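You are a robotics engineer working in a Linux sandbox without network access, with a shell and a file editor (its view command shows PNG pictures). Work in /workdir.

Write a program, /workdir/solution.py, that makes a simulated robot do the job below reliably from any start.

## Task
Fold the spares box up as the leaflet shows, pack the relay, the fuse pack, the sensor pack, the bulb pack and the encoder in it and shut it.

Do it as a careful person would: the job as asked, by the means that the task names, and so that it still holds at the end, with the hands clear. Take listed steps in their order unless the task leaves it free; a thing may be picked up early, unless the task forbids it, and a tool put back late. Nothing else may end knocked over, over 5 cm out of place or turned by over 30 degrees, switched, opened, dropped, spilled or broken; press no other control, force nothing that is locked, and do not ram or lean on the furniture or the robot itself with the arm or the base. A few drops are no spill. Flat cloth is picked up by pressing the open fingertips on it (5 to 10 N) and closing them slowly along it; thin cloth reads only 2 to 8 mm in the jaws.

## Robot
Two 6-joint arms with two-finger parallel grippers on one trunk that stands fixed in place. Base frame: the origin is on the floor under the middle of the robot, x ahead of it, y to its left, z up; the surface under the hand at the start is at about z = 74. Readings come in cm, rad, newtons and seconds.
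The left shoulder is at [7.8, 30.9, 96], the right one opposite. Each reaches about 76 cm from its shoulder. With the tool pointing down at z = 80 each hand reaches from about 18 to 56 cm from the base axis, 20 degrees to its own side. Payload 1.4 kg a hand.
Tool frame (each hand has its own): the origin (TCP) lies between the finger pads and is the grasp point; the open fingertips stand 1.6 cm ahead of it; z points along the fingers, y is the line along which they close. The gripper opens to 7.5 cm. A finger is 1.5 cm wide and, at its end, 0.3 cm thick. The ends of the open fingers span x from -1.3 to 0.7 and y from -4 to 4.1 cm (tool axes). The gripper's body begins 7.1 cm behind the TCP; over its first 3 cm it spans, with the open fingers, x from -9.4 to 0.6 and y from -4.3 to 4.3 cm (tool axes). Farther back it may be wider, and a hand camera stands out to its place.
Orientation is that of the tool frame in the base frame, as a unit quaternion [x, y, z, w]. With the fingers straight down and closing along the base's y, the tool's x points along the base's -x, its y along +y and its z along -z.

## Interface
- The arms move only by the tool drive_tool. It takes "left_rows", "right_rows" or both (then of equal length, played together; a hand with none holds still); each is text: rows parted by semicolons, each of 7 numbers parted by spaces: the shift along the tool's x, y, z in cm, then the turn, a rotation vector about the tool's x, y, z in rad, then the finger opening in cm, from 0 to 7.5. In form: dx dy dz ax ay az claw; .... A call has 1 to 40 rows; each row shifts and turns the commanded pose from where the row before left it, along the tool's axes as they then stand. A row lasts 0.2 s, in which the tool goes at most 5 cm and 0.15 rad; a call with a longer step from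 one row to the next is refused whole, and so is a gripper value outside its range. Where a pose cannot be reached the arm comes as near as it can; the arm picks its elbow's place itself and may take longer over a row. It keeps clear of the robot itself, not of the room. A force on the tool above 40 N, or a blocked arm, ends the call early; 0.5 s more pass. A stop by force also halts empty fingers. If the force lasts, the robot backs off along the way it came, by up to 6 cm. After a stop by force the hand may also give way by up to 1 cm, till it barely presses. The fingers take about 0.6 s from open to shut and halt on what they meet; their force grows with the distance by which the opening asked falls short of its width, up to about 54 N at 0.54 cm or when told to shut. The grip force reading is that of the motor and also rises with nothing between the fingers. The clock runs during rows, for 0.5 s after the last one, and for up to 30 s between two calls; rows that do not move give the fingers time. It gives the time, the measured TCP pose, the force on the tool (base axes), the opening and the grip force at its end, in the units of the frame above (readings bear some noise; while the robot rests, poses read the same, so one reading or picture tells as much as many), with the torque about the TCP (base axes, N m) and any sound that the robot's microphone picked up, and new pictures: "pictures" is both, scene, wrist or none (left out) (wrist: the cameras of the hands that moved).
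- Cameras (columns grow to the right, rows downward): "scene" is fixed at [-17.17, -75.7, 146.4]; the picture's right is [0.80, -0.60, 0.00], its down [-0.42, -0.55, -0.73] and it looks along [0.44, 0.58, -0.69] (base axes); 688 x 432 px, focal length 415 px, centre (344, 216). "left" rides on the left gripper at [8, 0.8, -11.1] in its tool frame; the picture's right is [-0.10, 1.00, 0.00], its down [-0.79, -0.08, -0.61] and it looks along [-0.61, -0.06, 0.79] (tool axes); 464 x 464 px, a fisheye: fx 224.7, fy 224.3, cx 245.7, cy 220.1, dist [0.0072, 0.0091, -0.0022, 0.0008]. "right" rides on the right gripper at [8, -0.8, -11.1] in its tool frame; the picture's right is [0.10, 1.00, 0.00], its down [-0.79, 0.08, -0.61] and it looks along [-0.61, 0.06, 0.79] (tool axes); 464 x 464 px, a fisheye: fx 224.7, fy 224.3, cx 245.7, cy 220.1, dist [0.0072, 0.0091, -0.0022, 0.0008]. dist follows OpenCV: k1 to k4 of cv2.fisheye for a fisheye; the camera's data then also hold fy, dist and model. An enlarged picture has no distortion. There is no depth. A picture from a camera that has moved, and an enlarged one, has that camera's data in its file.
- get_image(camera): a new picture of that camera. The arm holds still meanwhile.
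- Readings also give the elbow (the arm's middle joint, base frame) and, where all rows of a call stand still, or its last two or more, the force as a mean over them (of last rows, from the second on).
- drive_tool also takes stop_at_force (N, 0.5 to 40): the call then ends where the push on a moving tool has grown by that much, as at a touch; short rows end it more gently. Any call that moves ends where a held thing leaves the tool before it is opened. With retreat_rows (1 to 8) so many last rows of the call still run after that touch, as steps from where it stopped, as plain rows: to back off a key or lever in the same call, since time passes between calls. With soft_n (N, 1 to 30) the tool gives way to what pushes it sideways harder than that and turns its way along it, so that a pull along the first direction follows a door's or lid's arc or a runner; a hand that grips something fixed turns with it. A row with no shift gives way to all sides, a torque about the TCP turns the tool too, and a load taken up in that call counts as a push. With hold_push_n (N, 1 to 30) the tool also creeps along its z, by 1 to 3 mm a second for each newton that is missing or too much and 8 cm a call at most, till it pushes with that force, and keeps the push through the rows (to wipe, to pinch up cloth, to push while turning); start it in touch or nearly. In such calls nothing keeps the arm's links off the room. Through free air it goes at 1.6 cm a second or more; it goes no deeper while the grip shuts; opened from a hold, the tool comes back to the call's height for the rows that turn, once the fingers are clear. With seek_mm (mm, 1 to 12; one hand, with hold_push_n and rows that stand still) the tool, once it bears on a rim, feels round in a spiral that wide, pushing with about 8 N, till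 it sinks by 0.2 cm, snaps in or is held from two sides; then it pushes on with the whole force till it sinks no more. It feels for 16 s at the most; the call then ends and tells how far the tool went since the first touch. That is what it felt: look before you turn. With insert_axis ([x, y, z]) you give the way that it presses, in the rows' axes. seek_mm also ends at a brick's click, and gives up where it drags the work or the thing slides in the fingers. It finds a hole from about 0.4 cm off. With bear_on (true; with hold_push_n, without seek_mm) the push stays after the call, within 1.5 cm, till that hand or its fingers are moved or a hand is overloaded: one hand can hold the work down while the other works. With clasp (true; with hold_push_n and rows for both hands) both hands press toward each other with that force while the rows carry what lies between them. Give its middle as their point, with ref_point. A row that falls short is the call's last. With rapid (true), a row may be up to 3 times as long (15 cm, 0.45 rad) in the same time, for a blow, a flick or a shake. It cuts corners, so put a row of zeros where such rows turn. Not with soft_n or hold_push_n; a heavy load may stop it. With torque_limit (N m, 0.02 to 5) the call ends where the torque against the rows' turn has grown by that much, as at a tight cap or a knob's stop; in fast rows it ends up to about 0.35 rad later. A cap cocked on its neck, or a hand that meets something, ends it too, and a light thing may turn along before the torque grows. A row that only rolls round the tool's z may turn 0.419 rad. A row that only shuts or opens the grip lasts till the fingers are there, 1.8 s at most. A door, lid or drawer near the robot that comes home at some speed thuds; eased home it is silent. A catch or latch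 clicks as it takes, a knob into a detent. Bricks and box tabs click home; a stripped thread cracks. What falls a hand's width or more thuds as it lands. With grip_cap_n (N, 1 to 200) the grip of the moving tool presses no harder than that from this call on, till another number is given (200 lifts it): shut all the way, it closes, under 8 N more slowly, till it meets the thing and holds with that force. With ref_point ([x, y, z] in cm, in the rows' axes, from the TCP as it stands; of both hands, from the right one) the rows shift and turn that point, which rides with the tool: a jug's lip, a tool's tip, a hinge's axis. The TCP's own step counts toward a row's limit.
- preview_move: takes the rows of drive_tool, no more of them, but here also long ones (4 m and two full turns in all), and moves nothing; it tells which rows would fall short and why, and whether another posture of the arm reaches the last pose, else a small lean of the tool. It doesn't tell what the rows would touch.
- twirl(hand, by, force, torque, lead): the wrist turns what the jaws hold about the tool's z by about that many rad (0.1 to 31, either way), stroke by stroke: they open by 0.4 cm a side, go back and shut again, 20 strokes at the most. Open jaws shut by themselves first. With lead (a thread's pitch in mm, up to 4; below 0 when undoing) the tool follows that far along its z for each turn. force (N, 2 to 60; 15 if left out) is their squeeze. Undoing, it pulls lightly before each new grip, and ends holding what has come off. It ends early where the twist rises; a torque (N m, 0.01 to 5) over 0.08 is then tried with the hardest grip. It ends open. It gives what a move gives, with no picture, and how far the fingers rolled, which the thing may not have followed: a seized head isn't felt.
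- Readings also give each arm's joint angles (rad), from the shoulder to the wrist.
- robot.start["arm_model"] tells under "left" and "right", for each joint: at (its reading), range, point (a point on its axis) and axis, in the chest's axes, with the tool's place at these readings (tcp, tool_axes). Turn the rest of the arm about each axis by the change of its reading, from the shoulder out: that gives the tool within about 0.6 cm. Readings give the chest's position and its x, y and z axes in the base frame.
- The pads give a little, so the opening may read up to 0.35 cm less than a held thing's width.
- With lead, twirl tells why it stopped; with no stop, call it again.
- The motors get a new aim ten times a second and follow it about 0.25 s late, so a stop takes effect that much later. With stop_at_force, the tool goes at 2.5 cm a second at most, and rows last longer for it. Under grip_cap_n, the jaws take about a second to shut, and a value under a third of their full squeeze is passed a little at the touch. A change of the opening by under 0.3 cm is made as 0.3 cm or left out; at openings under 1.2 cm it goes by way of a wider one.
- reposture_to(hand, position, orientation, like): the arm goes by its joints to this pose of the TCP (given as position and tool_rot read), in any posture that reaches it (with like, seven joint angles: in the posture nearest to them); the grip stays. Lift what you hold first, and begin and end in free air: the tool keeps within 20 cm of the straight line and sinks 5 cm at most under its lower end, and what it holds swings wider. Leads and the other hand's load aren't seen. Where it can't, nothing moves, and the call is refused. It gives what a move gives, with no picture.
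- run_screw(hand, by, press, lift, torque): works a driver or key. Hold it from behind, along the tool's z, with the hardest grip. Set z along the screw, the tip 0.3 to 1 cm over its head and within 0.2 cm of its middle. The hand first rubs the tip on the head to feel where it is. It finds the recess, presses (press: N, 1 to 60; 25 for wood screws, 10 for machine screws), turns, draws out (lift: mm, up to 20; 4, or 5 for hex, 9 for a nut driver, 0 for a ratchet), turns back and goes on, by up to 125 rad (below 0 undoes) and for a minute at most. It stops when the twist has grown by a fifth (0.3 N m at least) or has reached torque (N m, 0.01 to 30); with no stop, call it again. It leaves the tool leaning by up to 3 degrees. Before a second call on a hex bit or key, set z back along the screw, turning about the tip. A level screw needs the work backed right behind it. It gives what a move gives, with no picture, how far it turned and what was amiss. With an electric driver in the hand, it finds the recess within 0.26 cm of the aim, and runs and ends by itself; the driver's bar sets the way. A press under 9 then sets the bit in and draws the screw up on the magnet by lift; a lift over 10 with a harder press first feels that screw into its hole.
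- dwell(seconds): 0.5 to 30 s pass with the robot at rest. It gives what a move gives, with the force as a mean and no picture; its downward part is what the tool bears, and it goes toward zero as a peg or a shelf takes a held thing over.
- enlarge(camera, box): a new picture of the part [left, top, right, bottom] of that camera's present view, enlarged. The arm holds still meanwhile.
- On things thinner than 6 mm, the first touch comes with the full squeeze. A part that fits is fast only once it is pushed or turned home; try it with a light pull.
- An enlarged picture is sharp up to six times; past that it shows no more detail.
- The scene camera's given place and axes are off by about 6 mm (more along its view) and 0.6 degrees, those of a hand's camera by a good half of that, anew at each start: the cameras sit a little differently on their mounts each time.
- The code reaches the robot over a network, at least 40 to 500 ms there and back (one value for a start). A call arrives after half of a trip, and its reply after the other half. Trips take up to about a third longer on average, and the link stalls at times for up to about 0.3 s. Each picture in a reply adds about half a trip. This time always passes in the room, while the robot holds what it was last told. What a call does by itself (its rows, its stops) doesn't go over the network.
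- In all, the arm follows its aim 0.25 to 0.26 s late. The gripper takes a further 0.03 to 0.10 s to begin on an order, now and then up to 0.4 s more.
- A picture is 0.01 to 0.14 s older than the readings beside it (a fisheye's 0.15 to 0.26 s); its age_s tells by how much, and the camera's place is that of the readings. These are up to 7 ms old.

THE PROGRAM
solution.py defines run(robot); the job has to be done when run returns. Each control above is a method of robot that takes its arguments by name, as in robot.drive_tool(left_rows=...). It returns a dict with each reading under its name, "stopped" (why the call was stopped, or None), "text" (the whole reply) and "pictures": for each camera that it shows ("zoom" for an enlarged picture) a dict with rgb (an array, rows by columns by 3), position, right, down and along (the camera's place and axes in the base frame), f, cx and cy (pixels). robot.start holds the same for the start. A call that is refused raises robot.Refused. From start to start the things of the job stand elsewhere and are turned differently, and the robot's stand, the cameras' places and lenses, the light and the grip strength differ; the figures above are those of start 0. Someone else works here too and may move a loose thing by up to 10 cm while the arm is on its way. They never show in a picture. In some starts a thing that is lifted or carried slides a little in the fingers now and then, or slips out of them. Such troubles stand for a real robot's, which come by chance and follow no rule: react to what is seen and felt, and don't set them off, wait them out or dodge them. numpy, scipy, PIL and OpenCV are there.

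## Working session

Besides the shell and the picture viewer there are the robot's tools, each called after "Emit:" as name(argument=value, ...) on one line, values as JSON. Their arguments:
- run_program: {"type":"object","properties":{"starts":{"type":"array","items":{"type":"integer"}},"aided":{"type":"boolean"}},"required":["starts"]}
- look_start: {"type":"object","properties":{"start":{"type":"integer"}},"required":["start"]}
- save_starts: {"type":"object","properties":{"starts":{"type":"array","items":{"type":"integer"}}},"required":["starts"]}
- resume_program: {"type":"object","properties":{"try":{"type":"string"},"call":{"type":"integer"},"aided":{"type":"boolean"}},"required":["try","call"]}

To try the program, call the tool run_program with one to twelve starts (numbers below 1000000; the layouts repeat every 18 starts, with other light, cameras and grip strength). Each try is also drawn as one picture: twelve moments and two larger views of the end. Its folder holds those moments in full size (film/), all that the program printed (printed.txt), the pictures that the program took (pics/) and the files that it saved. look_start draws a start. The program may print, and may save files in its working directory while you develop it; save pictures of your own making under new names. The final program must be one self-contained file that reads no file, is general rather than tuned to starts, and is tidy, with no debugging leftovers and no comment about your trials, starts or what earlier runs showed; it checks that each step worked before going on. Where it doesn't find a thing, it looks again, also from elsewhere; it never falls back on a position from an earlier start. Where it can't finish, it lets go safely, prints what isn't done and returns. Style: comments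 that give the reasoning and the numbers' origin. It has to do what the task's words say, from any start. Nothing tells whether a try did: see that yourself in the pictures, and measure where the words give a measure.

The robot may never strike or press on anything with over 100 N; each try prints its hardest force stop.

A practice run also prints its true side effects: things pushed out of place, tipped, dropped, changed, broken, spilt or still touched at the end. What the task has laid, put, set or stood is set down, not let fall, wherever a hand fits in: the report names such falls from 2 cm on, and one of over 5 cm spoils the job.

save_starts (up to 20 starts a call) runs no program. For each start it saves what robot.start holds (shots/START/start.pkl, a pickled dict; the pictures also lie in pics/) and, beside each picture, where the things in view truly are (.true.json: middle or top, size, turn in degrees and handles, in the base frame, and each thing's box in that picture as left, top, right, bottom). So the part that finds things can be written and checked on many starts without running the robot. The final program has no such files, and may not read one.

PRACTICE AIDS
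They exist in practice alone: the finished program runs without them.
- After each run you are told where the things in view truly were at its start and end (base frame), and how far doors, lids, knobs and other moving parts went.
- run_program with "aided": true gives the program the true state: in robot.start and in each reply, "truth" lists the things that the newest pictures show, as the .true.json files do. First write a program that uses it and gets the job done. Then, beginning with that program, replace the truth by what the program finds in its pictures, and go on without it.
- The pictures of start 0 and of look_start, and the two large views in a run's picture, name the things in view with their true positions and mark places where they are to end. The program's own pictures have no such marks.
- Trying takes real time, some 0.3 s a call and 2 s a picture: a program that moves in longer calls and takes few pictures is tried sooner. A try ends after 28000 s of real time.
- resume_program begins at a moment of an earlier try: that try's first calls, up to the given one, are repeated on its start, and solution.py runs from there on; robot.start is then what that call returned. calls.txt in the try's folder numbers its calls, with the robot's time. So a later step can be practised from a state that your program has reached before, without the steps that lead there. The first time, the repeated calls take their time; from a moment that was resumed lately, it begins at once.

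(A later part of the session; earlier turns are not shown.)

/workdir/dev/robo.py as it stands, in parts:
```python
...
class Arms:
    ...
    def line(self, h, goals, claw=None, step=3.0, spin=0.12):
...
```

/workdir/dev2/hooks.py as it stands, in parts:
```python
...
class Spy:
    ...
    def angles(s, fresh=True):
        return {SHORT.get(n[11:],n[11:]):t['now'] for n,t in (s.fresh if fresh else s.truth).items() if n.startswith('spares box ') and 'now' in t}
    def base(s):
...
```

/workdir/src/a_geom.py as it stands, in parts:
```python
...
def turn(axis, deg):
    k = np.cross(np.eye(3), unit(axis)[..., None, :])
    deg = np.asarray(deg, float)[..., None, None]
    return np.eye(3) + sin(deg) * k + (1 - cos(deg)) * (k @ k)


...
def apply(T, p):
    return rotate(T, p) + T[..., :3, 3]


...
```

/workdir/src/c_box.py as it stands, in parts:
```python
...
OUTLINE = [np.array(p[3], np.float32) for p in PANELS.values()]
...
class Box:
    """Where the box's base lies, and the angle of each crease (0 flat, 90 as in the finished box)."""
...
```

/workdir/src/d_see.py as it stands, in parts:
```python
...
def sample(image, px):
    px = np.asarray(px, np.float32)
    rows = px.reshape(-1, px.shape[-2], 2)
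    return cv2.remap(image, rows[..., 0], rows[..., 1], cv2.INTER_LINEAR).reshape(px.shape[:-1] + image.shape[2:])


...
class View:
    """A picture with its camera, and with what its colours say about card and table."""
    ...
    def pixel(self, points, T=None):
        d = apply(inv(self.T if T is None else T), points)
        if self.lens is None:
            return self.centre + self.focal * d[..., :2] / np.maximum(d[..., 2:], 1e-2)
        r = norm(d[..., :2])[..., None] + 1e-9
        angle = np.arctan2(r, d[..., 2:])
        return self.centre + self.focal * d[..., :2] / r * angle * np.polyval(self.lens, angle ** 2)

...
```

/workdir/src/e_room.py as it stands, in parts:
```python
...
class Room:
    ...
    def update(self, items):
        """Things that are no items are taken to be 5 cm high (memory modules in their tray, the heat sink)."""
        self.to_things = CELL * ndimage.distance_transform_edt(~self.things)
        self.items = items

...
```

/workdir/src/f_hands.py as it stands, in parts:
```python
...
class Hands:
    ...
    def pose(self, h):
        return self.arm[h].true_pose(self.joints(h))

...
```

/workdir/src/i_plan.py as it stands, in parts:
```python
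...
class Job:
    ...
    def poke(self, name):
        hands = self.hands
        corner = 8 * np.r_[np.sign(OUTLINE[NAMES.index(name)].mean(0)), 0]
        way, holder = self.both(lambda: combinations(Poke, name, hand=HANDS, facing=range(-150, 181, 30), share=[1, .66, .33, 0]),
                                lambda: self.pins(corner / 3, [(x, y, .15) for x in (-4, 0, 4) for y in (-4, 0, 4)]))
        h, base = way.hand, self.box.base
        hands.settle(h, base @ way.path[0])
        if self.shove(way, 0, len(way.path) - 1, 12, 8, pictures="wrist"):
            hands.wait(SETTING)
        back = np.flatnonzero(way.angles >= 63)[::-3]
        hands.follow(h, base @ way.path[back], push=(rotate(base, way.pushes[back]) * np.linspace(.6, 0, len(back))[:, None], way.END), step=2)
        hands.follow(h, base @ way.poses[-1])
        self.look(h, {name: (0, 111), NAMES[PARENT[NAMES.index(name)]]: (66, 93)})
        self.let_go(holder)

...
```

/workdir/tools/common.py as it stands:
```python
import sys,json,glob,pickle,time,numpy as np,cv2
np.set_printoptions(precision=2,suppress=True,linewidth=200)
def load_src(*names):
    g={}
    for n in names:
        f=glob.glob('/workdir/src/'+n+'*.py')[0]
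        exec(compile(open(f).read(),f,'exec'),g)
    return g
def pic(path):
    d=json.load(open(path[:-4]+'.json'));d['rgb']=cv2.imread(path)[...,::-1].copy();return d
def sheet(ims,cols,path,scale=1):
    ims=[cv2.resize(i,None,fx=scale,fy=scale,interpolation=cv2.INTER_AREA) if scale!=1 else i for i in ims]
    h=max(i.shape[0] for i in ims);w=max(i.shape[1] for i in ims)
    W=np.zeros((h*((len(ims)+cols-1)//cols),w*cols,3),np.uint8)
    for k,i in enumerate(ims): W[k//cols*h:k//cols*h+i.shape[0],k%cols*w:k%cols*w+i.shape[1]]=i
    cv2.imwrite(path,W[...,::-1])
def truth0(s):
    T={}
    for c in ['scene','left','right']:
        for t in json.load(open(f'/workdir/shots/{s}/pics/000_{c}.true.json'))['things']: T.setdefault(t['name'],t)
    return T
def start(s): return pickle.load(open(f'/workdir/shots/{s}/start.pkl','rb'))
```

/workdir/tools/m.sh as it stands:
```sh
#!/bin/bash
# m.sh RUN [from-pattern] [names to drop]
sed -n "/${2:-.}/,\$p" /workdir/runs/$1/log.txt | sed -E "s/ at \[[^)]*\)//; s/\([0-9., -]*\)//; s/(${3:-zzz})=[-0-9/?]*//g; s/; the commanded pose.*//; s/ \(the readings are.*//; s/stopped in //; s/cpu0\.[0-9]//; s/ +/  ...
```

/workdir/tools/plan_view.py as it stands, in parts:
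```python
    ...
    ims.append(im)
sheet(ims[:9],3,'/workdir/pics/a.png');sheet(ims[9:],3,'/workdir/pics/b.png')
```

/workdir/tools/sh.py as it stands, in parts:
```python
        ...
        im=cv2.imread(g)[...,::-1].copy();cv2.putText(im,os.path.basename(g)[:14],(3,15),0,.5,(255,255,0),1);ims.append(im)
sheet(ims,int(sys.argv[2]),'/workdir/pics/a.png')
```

```bash
cd /workdir; sed -i 's/| grep -v SOUND/| grep -v -E "SOUND|\\^\\^|^ File |^Traceback"/' tools/m.sh; for s in 4 9 11 14; do echo "=========== $s"; tools/m.sh 045_start$s . | sed -E 's/ [A-Za-z]+=-?[0-3]\/-?[0-3]\??//g' | grep -v "^ goal" | cut -c1-170; done
```

```text
=========== 4
left bad 94 155
CK 36 survey 74s
Fold right side right 5 -1 0 28 inset 2.08
 look[39 84s] r ok d [ 0.18 -0.11 0. ] 0.1 
 look[49 102s] r ok d [ 0.09 -0.05 0.01] 0.1 Rside=19/18 cpu1.6
Fold right side right 5 -1 0 28 inset 2.32
 look[59 121s] r ok d [ 0.03 0.06 -0. ] -0.2 Rside=28/28 
Fold right side right 5 -1 0 28 inset 2.65
 look[68 149s] r ok d [ 0.01 -0.07 0.02] 0.1 Rside=68/67 
Fold right side right 5 -1 0 28 inset 5.03
 look[76 174s] r ok d [-0.04 0.02 -0.02] -0.0 Rside=79/79 
Fold right side right 5 -1 0 28 inset 5.60
 look[86 202s] r ok d [-0.18 -0.04 0. ] -0.1 Rside=82/82 
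Fold left side right 2.5 1 15 42 inset 2.08
 look[88 206s] r ok d [-0.04 0.16 -0.15] -0.2 Rside=84/82? 
 [95] STOP row 15 (right hand): the arm was blocked (hand on something outside)
 look[98 223s] r ok d [ 0.35 -0.01 0.05] -0.0 Rside=84/82 Lside=25/23 
Fold left side right 5 1 0 42 inset 2.46
 look[101 226s] r ok d [-0.1 0.02 0.01] 0.2 Rside=85/82 Lside=23/23 
 [108] STOP row 13 (right hand): the arm was blocked (hand on something outside)
 look[111 242s] r ok d [1.8 0.11 0.05] -0.3 Rside=86/82 Lside=37/35 
Fold left side right 5 1 0 42 inset 2.93
 look[114 245s] r ok d [-0.06 0.03 0.01] 0.1 Rside=86/82 Lside=35/35 
 [119] STOP row 29 (right hand): the arm was blocked (hand on something outside)
 look[122 262s] r BAD d [0. 0. 0.] 0.0 Rside=86/81 Lside=35/64 
Fold left side right 5 1 0 42 inset 4.82
 look[125 266s] r ok d [ 2.47 -0.07 0.02] -1.2 Rside=86/81 Lside=65/64 
 [130] STOP row 23 (right hand): the held thing left the tool
 look[133 281s] r ok d [ 1.34 -0.22 0.01] -0.4 Rside=86/81 Lside=75/74 Lfe=-0/-4 Lbe=1/-4 
Fold left side right 5 1 0 42 inset 5.55
 [139] STOP row 22 (right hand): the arm was blocked (hand on something outside)
 look[142 298s] r ok d [ 1.03 -0.18 -0. ] 0.5 Rside=86/81 Lside=76/75 Lfe=-0/-4 Lbe=0/-4 cpu1.0
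Fold left side right 5 1 0 42 inset 5.60
 look[151 326s] r ok d [ 0.17 1.07 -0.01] -1.1 Rside=86/81 Lside=108/8622 
CK 151 sides 326s
draw left side right 3 1 0 [ 35.3 -23.47] 164
 look[162 364s] r BAD d [0. 0. 0.] 0.0 Rside=86/81 Lside=86/8612 
Poke left back ear right cost 0.5 holder [ 0. -4. 0.15] 1.7
 [170] STOP row 20 (left hand): the arm was blocked (hand on something outside)
 [171] STOP row 16 (left hand): the arm was blocked (hand on something outside)
 holder at [ 1.6 -3.88 -0.76]
 look[173 393s] r ok d [ 0.2 -0.72 -0. ] 0.2 Rside=86/81 Lside=87/8612 
 look[185 421s] r ok d [ 0.02 -0.1 0. ] -0.0 Rside=86/81 Lside=80/791 Lbe=88/88 cpu2.1
draw left side right 3 1 0 [ 35.17 -20.6 ] -148
 look[191 464s] r ok d [-0.12 -0.42 0. ] -0.0 Rside=86/81 Lside=79/791 Lbe=88/88 
 [195] heard: thud, thud
 look[200 476s] r ok d [ 0.43 0.07 -0.05] 0.7 Rside=86/81 Lside=81/871 Lbe=88/88 
Poke right back ear right cost 0.5 holder [0. 0. 0.15] 1.2
 [207] STOP row 20 (left hand): the arm was blocked (hand on something outside)
 [208] STOP row 17 (left hand): the arm was blocked (hand on something outside)
 holder at [ 1.47 -0.88 -0.7 ]
 look[210 506s] r ok d [0.09 0.46 0.05] -0.3 Rside=85/81 Lside=81/871? Lbe=88/88 
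 look[221 534s] r ok d [-0.2 -0.15 0.01] -0.7 Rside=79/77 Rbe=85/86 Lside=81/861? Lbe=87/88 cpu2.3
draw right side right 3 -1 0 [ 33.28 -19.06] -140
 look[227 575s] r ok d [ 0.1 -0.16 -0.1 ] 0.7 Rside=79/77 Rbe=87/86 Lside=83/861? Lbe=88/88 
 look[234 584s] r ok d [ 0.41 0.47 -0.06] 0.5 Rside=80/82 Rbe=86/86 Lside=84/861? Lbe=89/88 
draw right side right 3 -1 0 [ 33.1 -21.82] -140
 look[242 620s] r ok d [ 0.04 -0.09 -0.08] 0.1 Rside=82/82 Rbe=86/86 Lside=86/861? Lbe=89/88 
Poke left front ear left cost 0.8 holder [-4. 0. 0.15] 0.8
 holder at [-3.88 0.2 -0.02]
 look[248 634s] l BAD d [0. 0. 0.] 0.0 Rside=82/82 Rbe=86/86 Lside=86/861 Lbe=89/88 
 look[260 660s] l ok d [-0.22 0.31 0.08] 0.3 Rside=82/82 Rbe=86/86 Lside=79/78 Lfe=79/80 Lbe=89/88 cpu1.5
draw right side right 3 -1 0 [ 43.14 -15.9 ] -91
 look[264 695s] r ok d [ 0.34 -0.21 -0.08] -0.0 Rside=84/82 Rbe=86/86 Lside=79/78 Lfe=80/80? Lbe=89/88 
 look[272 707s] r ok d [0.37 0.33 0.05] 0.1 Rside=85/82 Rbe=86/86 Lside=78/78 Lfe=81/80? Lbe=89/88 
Poke right front ear right cost 1.1 holder [0. 0. 0.15] 1.6
 [278] STOP row 20 (left hand): the arm was blocked (hand on something outside)
 holder at [ 0.04 -1.32 -1.03]
 look[280 728s] r ok d [-0.17 -0.21 -0.04] -0.4 Rside=82/82 Rbe=86/86 Lside=78/78 Lfe=80/80 Lbe=89/88 
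 look[292 754s] r ok d [-0.03 0.22 -0.04] 0.1 Rside=80/78 Rfe=80/80 Rbe=87/86? Lside=79/78 Lfe=79/80 Lbe=89/88 cpu1.8
CK 293 ears 758s
draw right side right -3 -1 0 [ 42.46 -16.25] -99
 look[298 793s] r ok d [-0.03 -0.21 -0.01] 0.4 Rside=78/78 Rfe=79/80 Rbe=87/86 Lside=79/78 Lfe=79/80 Lbe=89/88? 
 look[305 802s] r ok d [-0.02 -0.13 -0.05] 0.9 Rside=82/82 Rfe=79/80 Rbe=87/86 Lside=79/78 Lfe=79/79 Lbe=89/88? 
draw right side right -3 -1 0 [ 41.86 -16.06] -103
 look[312 830s] r ok d [ 0.2 0.05 -0.01] 0.0 Rside=83/82 Rfe=79/80 Rbe=87/86 Lside=79/78 Lfe=79/79 Lbe=89/88? 
draw right side right -3 -1 0 [ 43.57 -14.31] -110
 look[321 865s] r ok d [-0.06 -0.07 -0.01] 0.4 Rside=83/82 Rfe=79/80 Rbe=87/86 Lside=80/78? Lfe=79/79 Lbe=90/88 
Lift front left cost 0.0 holder [0. 3. 0.15] 1.1
 holder at [ 0.49 2.69 -0.29]
 look[328 879s] l ok d [-0.1 0.4 -0.1] 0.6 Rside=85/82 Rfe=79/80? Rbe=87/86 Lside=79/78 Lfe=78/79 Lbe=90/88 
 [329] left hand out of reach, approached as far as the arm can: row 2 (row 2: the arm would meet the robot's body; short by 1.3 cm and 0.0 rad)
 [330] left hand out of reach, approached as far as the arm can: row 1 (row 1: the arm would meet the robot's body; short by 0.9 cm and 0.0 rad)
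 look[332 884s] l ok d [ 0.42 -0.03 0.11] -0.3 Rside=84/82 Rfe=79/80 Rbe=87/86 Lside=78/78 Lfe=77/79 Lbe=90/88 cpu1.5
Lift front left cost 0.0 holder [0. 3. 0.15] 1.1
 holder at [ 0.47 2.46 -0.34]
 look[339 895s] l ok d [-0.38 0.12 -0.08] 0.1 Rside=86/82 Rfe=79/80? Rbe=87/86 Lside=79/78 Lfe=77/79 Lbe=90/88 
 [340] left hand out of reach, approached as far as the arm can: row 2 (row 2: the arm would meet the robot's body; short by 1.4 cm and 0.0 rad)
 [341] left hand out of reach, approached as far as the arm can: row 1 (row 1: the arm would meet the robot's body; short by 0.7 cm and 0.0 rad)
 look[343 900s] l ok d [ 0.48 -0.15 0.09] -0.3 Rside=86/82 Rfe=79/80 Rbe=87/86 Lside=78/78 Lfe=77/79? Lbe=90/88 cpu1.7
CK 344 lifted 904s
 look[348 912s] r ok d [-0.57 -0.44 -0.06] -0.2 Rside=86/82? Rfe=80/80 Rbe=87/86? Lside=79/78 Lfe=77/79 Lbe=90/88 
 look[354 919s] r ok d [-0.16 -0.35 0.05] -0.3 Rside=86/82? Rfe=80/80 Rbe=87/86? Lside=88/87 Lfe=77/79 Lbe=90/88 
 look[356 923s] r ok d [0.61 0.19 0.09] 0.8 Rside=87/82 Rfe=79/80 Rbe=87/86 Lside=86/87 Lfe=79/79? Lbe=90/88 
 look[361 929s] r ok d [ 0.52 -0.29 -0.1 ] 0.2 Rside=83/82 Rfe=80/80 Rbe=87/86 Lside=86/87 Lfe=79/79? Lbe=90/88 
CK 361 straight 929s
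 if job.box['front']<80: job.roll
 way, holder = self.both(lambda: combinations(Roll, self.box, **ASTRIDE, tilt=[-50, -42, -34]), lambda: self.grips)
 raise Failed("no way to get both hands to the " + ways[0].name)
<run_path>.Failed: no way to get both hands to the front

=========== 9
CK 36 survey 86s
Fold right side right 5 1 -15 42 inset 2.08
 look[39 98s] r ok d [ 0.1 0.14 -0.05] 0.1 
 [45] STOP row 15 (right hand): the held thing left the tool
 look[48 118s] r ok d [ 0.15 -0.13 0.07] 0.0 Rside=22/23 cpu1.6
Fold right side right 5 1 -15 42 inset 2.47
 look[59 140s] r ok d [-0.16 0.21 -0.04] 0.1 Rside=39/37 
Fold right side right 5 1 -15 42 inset 3.04
 look[69 170s] r ok d [ 0.09 -0.12 0.02] 0.1 Rside=82/81 
Fold right side right 5 1 -15 42 inset 5.60
 look[79 198s] r ok d [-0.02 0.09 0.01] 0.0 Rside=84/82 
Fold left side right 5 -1 0 42 inset 2.08
 look[81 202s] r ok d [-0.48 -0.07 0.07] -0.1 Rside=82/82 
 look[92 228s] r BAD d [0. 0. 0.] -0.0 Rside=82/82 Lside=0/5 
Fold left side right 5 -1 0 42 inset 2.10
 look[104 251s] r BAD d [0. 0. 0.] -0.0 Rside=82/82 Lside=5/24 
Fold left side right 5 -1 0 42 inset 2.50
 look[116 273s] r ok d [ 0.62 -0.4 -0.03] -0.7 Rside=82/82 Lside=34/34 
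Fold left side right 5 -1 0 42 inset 2.91
 look[126 303s] r ok d [-0.28 1.53 -0.05] -0.3 front=4/0 Rside=82/82 Lside=96/74 cpu1.0
Fold left side right 5 -1 0 42 inset 5.59
 look[128 306s] r ok d [ 1.2 -0.82 0.03] 0.7 Rside=81/82 Lside=74/74 
 look[137 332s] r ok d [-0.22 0.77 -0.03] -1.2 Rside=81/82 Lside=99/85 Lfe=-0/-8 Lbe=1/-8 cpu1.0
CK 137 sides 332s
Poke left back ear right cost 1.0 holder [0. 0. 0.15] 1.2
 [144] STOP row 18 (left hand): the arm was blocked (hand on something outside)
 holder at [ 0.62 -0.28 -0.48]
 look[146 358s] r ok d [ 0.27 -0.64 -0. ] 0.4 Rside=81/82 Lside=86/85 Lfe=-0/-8 Lbe=1/-8 
 look[157 383s] r ok d [0.22 0.3 0.09] -0.1 Rside=80/82 Lside=79/79 Lfe=-0/-8? Lbe=41/85 cpu2.0
Poke right back ear right cost 1.2 holder [ 4. -4. 0.15] 1.4
 holder at [ 4.52 -4.08 -0.5 ]
 look[165 406s] r ok d [ 0.41 0.19 -0.2 ] 0.7 Rside=82/82 Lside=81/79 Lfe=-0/-8? Lbe=85/85? 
 look[176 432s] r ok d [-0. -0.21 0.06] -0.1 Rside=79/78 Rbe=78/81 Lside=81/79? Lfe=-0/-8? Lbe=84/85? cpu2.0
draw right side right 3 1 0 [32.87 -8.31] -157
 look[180 462s] r ok d [ 0.14 0.09 -0.03] -0.0 Rside=79/78 Rbe=81/81 Lside=82/79 Lfe=-0/-8? Lbe=84/85 
 look[188 473s] r ok d [-0.01 -0.22 -0.02] -0.3 Rside=79/83 Rbe=81/81 Lside=82/79? Lfe=-1/-8? Lbe=85/85 
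Poke left front ear left cost 1.0 holder [-4. 0. 0.15] 0.9
 holder at [-3.29 0.15 -0.39]
 look[194 488s] l ok d [-0.05 -0.38 0.02] 0.2 Rside=79/83 Rbe=81/81 Lside=81/79 Lfe=-1/-8 Lbe=85/85 
 look[204 513s] l ok d [-0.16 0.2 -0.01] -0.1 Rside=79/82 Rbe=81/81 Lside=81/78 Lfe=82/82 Lbe=85/85 cpu2.1
draw left side right 3 -1 0 [37.09 -2.16] 154
 look[208 541s] r ok d [-0.12 -0.02 0.01] -0.0 Rside=79/82 Rbe=81/81 Lside=79/78 Lfe=82/82 Lbe=85/85 
 look[216 552s] r ok d [-0.14 -0.25 0. ] 0.0 Rside=79/82? Rbe=80/81 Lside=83/86 Lfe=82/82 Lbe=85/85 
Poke right front ear left cost 1.3 holder [0. 4. 0.15] 1.4
 holder at [ 0.47 4.79 -0.51]
 look[222 567s] l ok d [ 0.27 0.1 -0.06] -0.1 Rside=80/82 Rbe=80/81 Lside=84/86 Lfe=82/82 Lbe=85/85 
 look[232 593s] l ok d [ 0.07 -0.03 -0.03] -0.1 Rside=84/78 Rfe=29/84 Rbe=80/81 Lside=85/86 Lfe=82/82? Lbe=85/85 cpu1.9
CK 233 ears 597s
Lift front left cost 0.0 holder [0. 1. 0.15] 0.6
 holder at [ 0.44 2. -0.48]
 look[238 606s] l ok d [ 0.02 -0.17 0.02] 0.4 Rside=79/78 Rfe=83/84 Rbe=80/81 Lside=85/86 Lfe=82/82? Lbe=85/85 
 lifted: in [-3.32 0.77 7.37] out [4.03 0.89 5.81] tilt -12.0 op 7.51 g0 F [ 1 0 -2] T[242 614s] Rfe=84 Rbe=81 Lbe=85 Rside=78 Lside=86
 look[245 621s] l ok d [ 0.14 -0.02 0.05] 0.1 Rside=79/78 Rfe=83/84 Rbe=80/81 Lside=85/86 Lfe=82/82? Lbe=85/85 cpu1.5
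Lift front left cost 0.0 holder [0. 1. 0.15] 0.6
 holder at [ 0.35 1.85 -0.58]
 look[251 633s] l ok d [-0.1 0.22 -0.03] -0.2 Rside=79/78 Rfe=83/84 Rbe=80/81 Lside=85/86 Lfe=82/82? Lbe=85/85 
 lifted: in [-3.85 0.94 7.09] out [3.51 0.9 5.58] tilt -11.6 op 7.51 g0 F [-3 2 -2] T[254 640s] Rfe=84 front=1 top=-1 Rbe=81 Rside=78 Lbe=85 Lside=86 Lfe=82
 look[257 647s] l ok d [ 0.13 -0.24 0.01] 0.2 Rside=79/78 Rfe=83/84 Rbe=80/81 Lside=86/86 Lfe=81/82? Lbe=85/85 cpu1.3
CK 258 lifted 651s
 look[261 657s] r ok d [-0.35 0.02 0.03] 0.0 Rside=79/78? Rfe=83/84 Rbe=79/81 Lside=87/86 Lfe=81/82 Lbe=84/85 
 look[265 663s] r ok d [-0.48 0.06 0.01] -0.8 Rside=79/78 Rfe=82/84? Rbe=79/81 Lside=90/86 Lfe=81/82 Lbe=84/85 
 look[267 666s] r ok d [ 0.24 0.19 -0.09] 0.1 Rside=79/78 Rfe=82/84 Rbe=79/81 Lside=87/86? Lfe=82/82 Lbe=85/85 
 look[271 672s] r ok d [0.67 0.06 0.05] -0.2 Rside=84/83 Rfe=82/84 Rbe=79/81 Lside=86/86 Lfe=82/82 Lbe=84/85 
CK 271 straight 672s
Roll front left cost 1.3 holder [-8.65 3. 0. ] 0.8
 look[277 685s] l ok d [-0.16 0.06 -0.08] -0.8 Rside=83/83? Rfe=82/84? Rbe=79/81? Lside=88/90 Lfe=82/82 Lbe=85/85 
 [281] STOP row 4 (left hand): the force on the tool passed its limit at 40 N
 up: in [10.98 -0.56 0.54] out [10.98 -0.56 0.54] tilt -34.5 op 0.00 g0 F [3 0 0]
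 squeeze -8 1.6 0 200: in [-2.34 -0.76 1.46] out [-2.34 -0.76 1.46] tilt -11.2 op 0.00 g37 F [ 1 -1 1] T[291 706s] Lside=90 Lbe=85 Lfe=82 Rfe=84 Rside=83
 squeeze -6 0.8 18 10: in [-2.17 0.3 0.16] out [-2.17 0.3 0.16] tilt -9.8 op 0.00 g38 F [-2 2 18] T[292 708s] Lside=90 Lbe=85 Rfe=84 Lfe=82 Rside=83
 squeeze -6 0.8 14 40: in [-2.21 0.31 0.17] out [-2.21 0.31 0.17] tilt -10.0 op 0.00 g38 F [-2 2 15] T[293 710s] Lside=90 Lbe=85 Rfe=84 Lfe=82 Rside=83
 squeeze 10 0.8 14 40: in [-2.36 0.27 0.21] out [-2.36 0.27 0.21] tilt 5.1 op 0.00 g38 F [-4 4 16] T[294 711s] Lside=90 Lbe=85 Rfe=84 Lfe=82 Rside=83
 squeeze 0 0.8 0 30: in [-2.21 0.08 0.42] out [-2.21 0.08 0.42] tilt -2.3 op 0.00 g38 F [ 4 -2 4] T[295 713s] Lside=90 Lbe=85 Rfe=84 Lfe=82 Rside=83
 [297] STOP row 3 (right hand): the force on the tool passed its limit at 40 N
 free: in [-4.99 3.37 4.23] out [0.02 3.11 4.22] tilt -0.5 op 5.02 g0 F [ 1 -1 -1] T[299 719s] Lside=88 Lbe=85 Rfe=84 Lfe=82 Rside=83
 rolled? 59512 sprung 67127 [ 50. 50. -19.]
 look[301 724s] l BAD d [0. 0. 0.] -0.0 front=50/0 top=50/-0 inner=-19/-0 Rside=83/83 Rfe=82/84 Rbe=79/81? Lside=88/86 Lfe=82/82 Lbe=85/85 
Roll front left cost 1.0 holder [-8.65 3. 0. ] 0.8
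l(w.hand, hands.arm[w.hand].solve(self.box.base @ w.poses[0]), w.openings[0], grip_cap_n=200)
 self.resync(h)
 self.now.update(self.robot.reposture_to(hand=h, position=self.now[h + "_position"], orientation=self.now[h + "_tool_rot"]))
 r=f(**kw); s.n+=1; s.note(r); return r
 return self._answer
Refused: it found no way there; nothing moved

=========== 11
CK 36 survey 82s
Fold right side right 5 -1 0 35 inset 2.08
 look[39 92s] r ok d [ 0.1 -0.07 0.02] 0.0 
 look[49 115s] r ok d [0.06 0.02 0.01] -0.1 Rside=23/23 cpu1.1
Fold right side right 5 -1 0 35 inset 2.47
 look[61 137s] r ok d [-0.48 -0.07 0. ] 0.2 Rside=35/35 
Fold right side right 5 -1 0 35 inset 2.93
 look[71 165s] r ok d [ 0.02 0.03 -0.01] 0.1 Rside=75/74 
Fold right side right 5 -1 0 28 inset 5.57
 look[81 193s] r ok d [-0.25 -0.01 -0. ] 0.1 Rside=80/79 
Fold right side right 5 -1 0 28 inset 5.60
 look[91 220s] r ok d [-0.35 -0.04 0.01] -0.2 Rside=81/80 
Fold right side right 5 -1 0 28 inset 5.60
 look[101 248s] r ok d [-0.19 -0.01 -0.02] 0.0 Rside=84/83 
Fold left side right 0 1 0 42 inset 2.08
 look[103 252s] r ok d [ 0.02 -0.02 -0. ] -0.0 Rside=83/83? 
 [109] STOP row 16 (right hand): the arm was blocked (hand on something outside)
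 look[112 273s] r ok d [1.16 0.37 0. ] 1.0 Rside=83/82? Lside=28/25 
Fold left side right 5 1 0 42 inset 2.52
 look[115 277s] r ok d [ 0.11 0.08 -0. ] 0.2 Rside=83/82 Lside=25/25 
 look[126 297s] r ok d [ 0.42 -0.01 0.02] -0.1 Rside=83/82 Lside=45/44 
Fold left side right 5 1 0 42 inset 3.40
 [132] STOP row 28 (right hand): the arm was blocked
 look[135 315s] r BAD d [0. 0. 0.] 0.0 Rside=83/82 Lside=44/70 
Fold left side right 5 1 0 42 inset 5.22
 look[144 344s] r ok d [ 3.15 -0.05 -0.02] -1.5 Rside=83/82 Lside=71/70 cpu1.5
Fold left side right 5 1 0 42 inset 5.22
 [150] STOP row 22 (right hand): the arm was blocked
 look[153 362s] r BAD d [0. 0. 0.] 0.0 Rside=83/82 Lside=70/75 cpu1.5
Fold left side right 5 1 0 42 inset 5.60
 look[163 392s] r ok d [ 2. 0.24 -0. ] -0.5 Rside=83/82 Lside=78/75 cpu1.1
CK 163 sides 392s
draw left side right 3 1 0 [ 34.16 -15.33] -178
 look[174 420s] r ok d [-0.01 -0.3 0. ] 0.1 Rside=83/82 Lside=76/75 
Poke left back ear right cost 0.5 holder [ 0. -4. 0.15] 1.7
 holder at [ 0.71 -4.7 -0.7 ]
 look[181 439s] r ok d [-0.04 0.3 -0. ] -0.1 Rside=83/82 Lside=76/75 
 look[192 468s] r ok d [ 0.02 -0.36 -0.01] 0.0 Rside=83/82 Lside=61/60 Lbe=81/82 cpu1.5
draw right side right -3 1 0 [ 39.95 -14.9 ] -154
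 look[196 493s] r ok d [0.22 0.24 0.01] -0.7 Rside=83/82 Lside=60/60 Lbe=82/82 
 look[205 503s] r ok d [ 0.14 -0.12 -0.04] 0.1 Rside=84/83 Lside=60/60 Lbe=82/82 
Poke right back ear right cost 0.8 holder [0. 0. 0.15] 1.6
 [211] STOP row 17 (left hand): the arm was blocked
 holder at [ 0.41 -0.91 -0.8 ]
 look[213 528s] r ok d [-0.34 0.02 -0. ] 0.3 Rside=83/83 Lside=60/58 Lbe=82/82 
 look[224 553s] r ok d [0.19 0.02 0.07] -0.2 Rside=79/77 Rbe=85/86 Lside=59/58 Lbe=82/82 cpu1.4
draw right side right 3 -1 0 [ 35.84 -15.02] -138
 look[230 571s] r ok d [ 0.03 -0.22 -0.06] 0.3 Rside=78/77 Rbe=86/86 Lside=59/58? Lbe=82/82 
 look[238 581s] r ok d [ 0.24 0.02 -0.02] 0.7 Rside=79/83 Rbe=86/86 Lside=59/58? Lbe=82/82 
Poke left front ear left cost 1.0 holder [0. 0. 0.15] 1.0
 holder at [ 0.56 0.14 -0.07]
 look[244 593s] l ok d [-0.21 -0.35 -0.01] -0.3 Rside=79/83 Rbe=86/86 Lside=61/59 Lbe=82/82 
 look[256 620s] l BAD d [0. 0. 0.] -0.0 Rside=79/83 Rbe=86/86 Lside=61/38 Lbe=82/82 cpu1.9
Poke left front ear left cost 1.0 holder [0. 0. 0.15] 1.0
 holder at [ 0.41 -0.06 -0.06]
 look[262 632s] l ok d [-0.25 -0.47 -0.01] 0.1 Rside=79/83 Rbe=86/86 Lside=40/39 Lbe=83/82 
 look[275 660s] l ok d [-0.23 0.46 0. ] 0.4 Rside=79/83 Rbe=86/86 Lside=44/38 Lfe=-6/-3 Lbe=83/82? cpu1.9
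draw right side right 3 -1 0 [ 41.74 -14.44] -177
 look[279 677s] r ok d [ 0.09 0.14 -0.06] -1.3 Rside=82/83 Rbe=86/86 Lside=38/38? Lbe=83/82 
 look[288 689s] r ok d [0.14 0.09 0.05] 0.0 Rside=84/83 Rbe=86/86 Lside=38/38? Lbe=83/82 
Poke right front ear left cost 1.2 holder [4. 0. 0.15] 1.2
 holder at [ 3.71 0.11 -0.28]
 look[293 703s] l ok d [-0.03 -0.19 -0.18] -0.4 Rside=83/83 Rbe=86/86 Lside=36/39 Lbe=83/82 
 look[305 731s] l ok d [0.11 0.35 0.01] 0.1 Rside=83/80 Rfe=25/79 Rbe=86/86 Lside=35/39 Lbe=83/82 cpu2.3
CK 306 ears 735s
Lift front left cost 0.0 holder [0. 1. 0.15] 0.0
 holder at [0.17 1.13 0.13]
 look[312 747s] l ok d [-0.4 -0.3 0.03] 0.7 Rside=81/80 Rfe=79/79 Rbe=86/86 Lside=34/39 Lfe=-4/-3? Lbe=83/82 
 lifted: in [-3.79 -0.48 8.69] out [ 3.53 -0.5 7.02] tilt -12.9 op 7.50 g0 F [-12 10 -1] T[315 753s] Rfe=79 Rside=80 Rbe=86 Lside=39 Lbe=82
 look[318 760s] l ok d [0.04 0.07 0.03] -0.2 Rside=81/80 Rfe=79/79 Rbe=86/86 Lside=34/39 Lfe=-4/-3? Lbe=83/82 cpu1.1
Lift front left cost 0.0 holder [0. 1. 0.15] 0.0
 holder at [0.2 1.23 0.02]
 look[324 772s] l ok d [ 0.32 0.18 -0.04] -0.3 Rside=81/80 Rfe=79/79 Rbe=86/86 Lside=33/39 Lfe=-4/-3? Lbe=83/82 
 lifted: in [-3.94 -0.21 9.16] out [ 3.37 -0.39 7.49] tilt -12.9 op 7.50 g0 F [-4 3 0] T[328 779s] Rfe=79 Rside=80 Rbe=86 Lside=39 Lbe=82
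 look[331 786s] l ok d [-0.29 -0.32 0.03] 0.4 top=4/0 Rside=81/80 Rfe=79/79 Rbe=86/86 Lside=32/39 Lfe=-4/-3? Lbe=83/82 cpu1.2
CK 332 lifted 789s
 look[335 798s] r ok d [0.12 0.18 0.13] -0.2 Rside=81/80 Rfe=79/79 Rbe=86/86 Lside=33/39 Lbe=83/82 
 look[339 803s] r ok d [ 0.69 0.03 -0.01] 0.3 Rside=85/84 Rfe=79/79 Rbe=85/86 Lside=34/39 Lbe=83/82 
CK 339 straight 803s
Roll front left cost 0.0 holder [8.65 3. 0. ] 0.8
 look[345 815s] l ok d [ 1.1 0.24 -0.04] -0.1 Rside=84/91 Rfe=79/79 Rbe=85/86 Lside=35/39? Lbe=83/82? 
 up: in [1.14 0.85 8.03] out [5.58 0.77 2.62] tilt -50.6 op 7.00 g0 F [-2 0 -1] T[347 820s] Rside=92 Rbe=86 Rfe=79 Lfe=-3
 squeeze -8 1.6 0 200: in [-2.15 0.51 1.1 ] out [-2.15 0.51 1.1 ] tilt -10.9 op 0.00 g40 F [ 3 -3 0] T[356 832s] Rside=92 Rfe=79 Rbe=86 Lfe=-3 Lside=39
 squeeze -6 0.8 18 10: in [-1.34 0.7 -0.32] out [-1.34 0.7 -0.32] tilt -7.4 op 0.00 g41 F [-6 5 15] T[357 834s] Rside=92 Rfe=79 Rbe=86 Lfe=-3 Lside=39
 squeeze -6 0.8 14 40: in [-1.33 0.58 -0.2 ] out [-1.33 0.58 -0.2 ] tilt -7.4 op 0.00 g41 F [ 1 -1 12] T[358 836s] Rside=92 Rfe=79 Rbe=86 Lfe=-3 Lside=39
 squeeze 10 0.8 14 40: in [-1.75 0.64 -0.33] out [-1.75 0.64 -0.33] tilt 4.3 op 0.00 g40 F [-5 6 12] T[359 838s] Rside=92 Rfe=79 Rbe=86 Lfe=-3 Lside=39
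 squeeze 0 0.8 0 30: in [-2.22 0.38 0.07] out [-2.22 0.38 0.07] tilt -2.9 op 0.00 g41 F [ 8 -9 -1] T[360 839s] Rside=92 Rfe=79 Rbe=86 Lfe=-3 Lside=39
 free: in [-6.48 0.93 9.51] out [-1.47 0.78 9.02] tilt -5.7 op 5.04 g0 F [ 0 2 -2] T[363 843s] Rside=92 Rbe=86 Rfe=78 Lside=39
 rolled? 28505 sprung 31988 [ 52. 50. -40.]
 look[365 847s] l ok d [ 0.12 0.27 -0.06] 0.4 front=51/0 top=49/-0 inner=-41/-0 Rside=86/84 Rfe=80/78 Rbe=85/86 Lside=34/39 Lbe=83/82? 
Roll front left cost 0.5 holder [8.65 3. 0. ] 0.8
 look[371 857s] l ok d [ 0.39 -8.54 0.07] -1.5 front=51/0 top=49/-0 inner=-40/-0 Rside=86/91 Rfe=80/78 Rbe=86/86 Lside=34/39? Lbe=83/82? 
 up: in [0.07 1.19 7.69] out [4.32 1.32 2.75] tilt -49.1 op 6.52 g0 F [ 3 0 -5] T[374 862s] Rside=91 Rbe=86 Rfe=78 Lfe=-3
 squeeze -8 1.6 0 200: in [-1.68 0.49 0.89] out [-1.68 0.49 0.89] tilt -10.7 op 0.00 g38 F [ 3 -4 -2] T[383 875s] Rside=91 Rbe=86 Rfe=78 Lfe=-3
 squeeze -6 0.8 18 10: in [-0.83 1.42 0.04] out [-0.83 1.42 0.04] tilt -8.3 op 0.00 g37 F [-3 2 16] T[384 877s] Rside=91 Rbe=86 Rfe=78 Lfe=-3
 squeeze -6 0.8 14 40: in [-0.89 1.49 0.05] out [-0.89 1.49 0.05] tilt -8.2 op 0.00 g37 F [-5 4 12] T[385 878s] Rside=91 Rbe=86 Rfe=78 Lfe=-3
 squeeze 10 0.8 14 40: in [-1.11 1.43 -0.02] out [-1.11 1.43 -0.02] tilt 6.4 op 0.00 g37 F [-4 6 12] T[386 880s] Rside=91 Rbe=86 Rfe=78 Lfe=-3
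 squeeze 0 0.8 0 30: in [-1.71 0.35 0.4 ] out [-1.71 0.35 0.4 ] tilt -3.0 op 0.00 g38 F [ 3 -3 0] T[387 882s] Rside=91 Rbe=86 Rfe=78 Lfe=-3
 free: in [-4.84 0.91 9.08] out [0.18 0.78 8.71] tilt -4.6 op 5.04 g0 F [ 0 -2 -2] T[390 885s] Rside=91 Rbe=86 Rfe=78 Lfe=-3
 rolled? 38521 sprung 38174 [65. 50. 53.]
 look[392 891s] l BAD d [0. 0. 0.] -0.0 front=90/0 top=90/-0 inner=90/0 Rside=90/84 Rfe=90/78 Rbe=86/86 Lside=90/40 Lfe=90/-3 Lbe=83/82? 
 look[395 900s] l BAD d [0. 0. 0.] -0.0 front=90/0 top=90/-0 inner=90/0 Rside=90/84 Rfe=90/78 Rbe=86/86 Lside=90/40 Lfe=90/-3 Lbe=83/82? 
 seat 8: in [0.2 0.51 3.19] out [0.2 0.51 3.19] tilt 0.5 op 0.00 g41 F [1 0 3] T[399 904s] Rfe=78 Rside=88 Lfe=-3 Rbe=86 Lside=40
 seat 16: in [0.45 0.89 2.34] out [0.45 0.89 2.34] tilt 1.0 op 0.00 g41 F [ 2 -2 8] T[400 906s] Rfe=78 Rside=92 Lfe=-3 Lside=40 Rbe=86
 seat 24: in [0.55 0.97 2.15] out [0.55 0.97 2.15] tilt 1.2 op 0.00 g41 F [-1 1 16] T[401 907s] Rfe=78 Rside=92 Lfe=-3 Lside=40 Rbe=86
 look[403 909s] l BAD d [0. 0. 0.] -0.0 front=90/0 top=90/-0 inner=90/0 Rside=90/84 Rfe=90/77 Rbe=86/86 Lside=90/40 Lfe=90/-3 Lbe=83/82? 
CK 403 rolled 909s
CK 403 wings 909s
Raise right wing right cost 0.5 holder [-8.65 -4. 0. ] 0.8
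 look[411 942s] r ok d [-0.17 2.41 -0.07] 0.7 front=90/0 top=90/-0 inner=90/0 Rside=87/84? Rfe=90/77? Rbe=86/86 Lside=90/89 Lfe=90/-3 Lbe=82/82 
 look[415 948s] r ok d [-0.19 0.2 0.02] -0.3 front=90/0 top=90/-0 inner=90/0 Rside=86/84? Rfe=90/77? Rbe=86/86 Lside=90/89 Lfe=90/-3 Lbe=81/82 
Raise right wing right cost 0.5 holder [-8.65 -4. 0. ] 1.2
 look[424 962s] r ok d [-0.29 1.43 -0.03] 0.1 front=90/1 top=90/-0 inner=90/0 Rside=85/84? Rfe=90/77? Rbe=85/86 Lside=91/90 Lfe=90/-3 Lbe=81/82 
 look[428 968s] r ok d [0.07 0.01 0. ] -0.1 front=90/1 top=90/-0 inner=90/0 Rside=84/84? Rfe=90/77? Rbe=85/86 Lside=92/90 Lfe=90/-3 Lbe=80/82 
CK 429 raised 971s
 job.shut
 way, holder = self.both(lambda: combinations(Shut, self.box, **dict(ASTRIDE, station=[-2.5, 0, 2.5]), tilt=[-42, -34, -26]),
 lambda: self.pins(4.8 * Z - 7.8 * Y, [(x, -7.82, 4.85) for x in ], 16))
 raise Failed("no way to get both hands to the " + ways[0].name)
<run_path>.Failed: no way to get both hands to the back

=========== 14
CK 36 survey 84s
Fold left side right -5 -1 -15 42 inset 2.08
 look[39 99s] r ok d [-0.03 -0.01 0.03] 0.2 
 [46] STOP row 15 (right hand): the held thing left the tool
 look[49 122s] r ok d [ 0.96 0.33 -0.02] 1.8 Lside=25/25 cpu1.3
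Fold left side right -5 -1 -15 42 inset 2.52
 look[62 145s] r ok d [ 0.53 0.2 -0.01] 0.8 Lside=38/38 
Fold left side right -5 -1 -15 35 inset 3.10
 look[72 173s] r ok d [ 0.12 0.07 -0. ] 0.2 Lside=71/71 
Fold left side right -5 -1 -15 28 inset 5.33
 look[82 200s] r ok d [ 0.24 -0.04 -0.01] 0.4 Lside=83/83 
CK 82 sides 200s
Poke left back ear right cost 0.5 holder [-4. -4. 0.15] 1.7
 [89] STOP row 18 (left hand): the arm was blocked (hand on something outside)
 [90] STOP row 15 (left hand): the arm was blocked (hand on something outside)
 holder at [-3.54 -4.57 -0.63]
 look[92 231s] r ok d [-0.28 0.01 0. ] -0.1 Lside=81/77 
 look[103 259s] r ok d [ 0.25 -0.03 0.01] 0.6 Lside=75/73 Lbe=88/88 cpu1.2
draw left side right 3 1 0 [ 39.57 -27.07] -167
 look[109 284s] r ok d [ 0.06 -0.25 -0.01] 0.1 Lside=74/73 Lbe=88/88 
 look[117 295s] r ok d [ 0.46 0.44 -0.04] 1.1 Lside=76/83 Lbe=88/88 
Poke right back ear right cost 0.7 holder [0. 0. 0.15] 1.5
 [122] STOP row 25 (left hand): the arm was blocked
 [123] STOP row 20 (left hand): the arm was blocked
 [124] STOP row 18 (left hand): the arm was blocked
ke, name, hand=HANDS, facing=range, share=[1, .66, .33, 0]),
 lambda: self.pins(corner / 3, [(x, y, .15) for x in for y in (-4, 0, 4)]))
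 self.bear(holder.hand, self.box.base @ raised(holder.poses[1], -.2), holder.point, holder.force, 2.5 * high * self.box.base[:3, 1])
 raise Failed("the %s hand can't bear on the card" % h)
<run_path>.Failed: the left hand can't bear on the card
```

```bash
cd /workdir/tools; cat > maps.py <<'E'
from common import *
g=load_src('a_','b_','c_','d_');globals().update(g)
ims=[]
for s in range(18):
    st=start(s);v=View(st['pictures']['scene']);T=truth0(s)
    S=4;xs=np.arange(90,0,-1/S);ys=np.arange(50,-70,-1/S)
    P=np.stack([*np.meshgrid(xs,ys,indexing='ij'),np.full((len(xs),len(ys)),74.)],-1)
    im=sample(np.asarray(st['pictures']['scene']['rgb']),v.pixel(P)).copy()
    px=lambda p:(int((50-p[1])*S),int((90-p[0])*S))
    for x in range(10,90,10): cv2.line(im,px((x,50)),px((x,-70)),(255,255,255) if x!=40 else (255,255,0),1)
    for y in range(-60,50,20): cv2.line(im,px((0,y)),px((90,y)),(255,255,255) if y else (255,255,0),1)
    im=(im*.5+.5*sample(np.asarray(st['pictures']['scene']['rgb']),v.pixel(P))).astype(np.uint8)
    for n,t in T.items():
        if 'size' in t and 'centre' in t:
            c=np.array(t['centre'])[:2];R=turn(Z,t['yaw'])[:2,:2];q=np.array([[1,1],[1,-1],[-1,-1],[-1,1]])*np.array(t['size'][:2])/2@R.T+c
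            cv2.polylines(im,[np.array([px(p) for p in q])],True,(0,255,0) if 'pack' in n or n in('relay','encoder') else (255,0,0),1)
    t=T['spares box'];b=Box(pose(turn(Z,t['yaw']),t['centre']))
    for o in OUTLINE: cv2.polylines(im,[np.array([px(apply(b.base,[*p,0])) for p in o])],True,(255,160,0),1)
    for y in (30,-30): cv2.circle(im,px((6,y)),48*S,(255,0,255),1)
    cv2.putText(im,str(s),(3,20),0,.7,(255,255,0),2);ims.append(im)
sheet(ims[:9],3,'/workdir/pics/a.png');sheet(ims[9:],3,'/workdir/pics/b.png')
E
python3 maps.py
```

```text
(no output)
```

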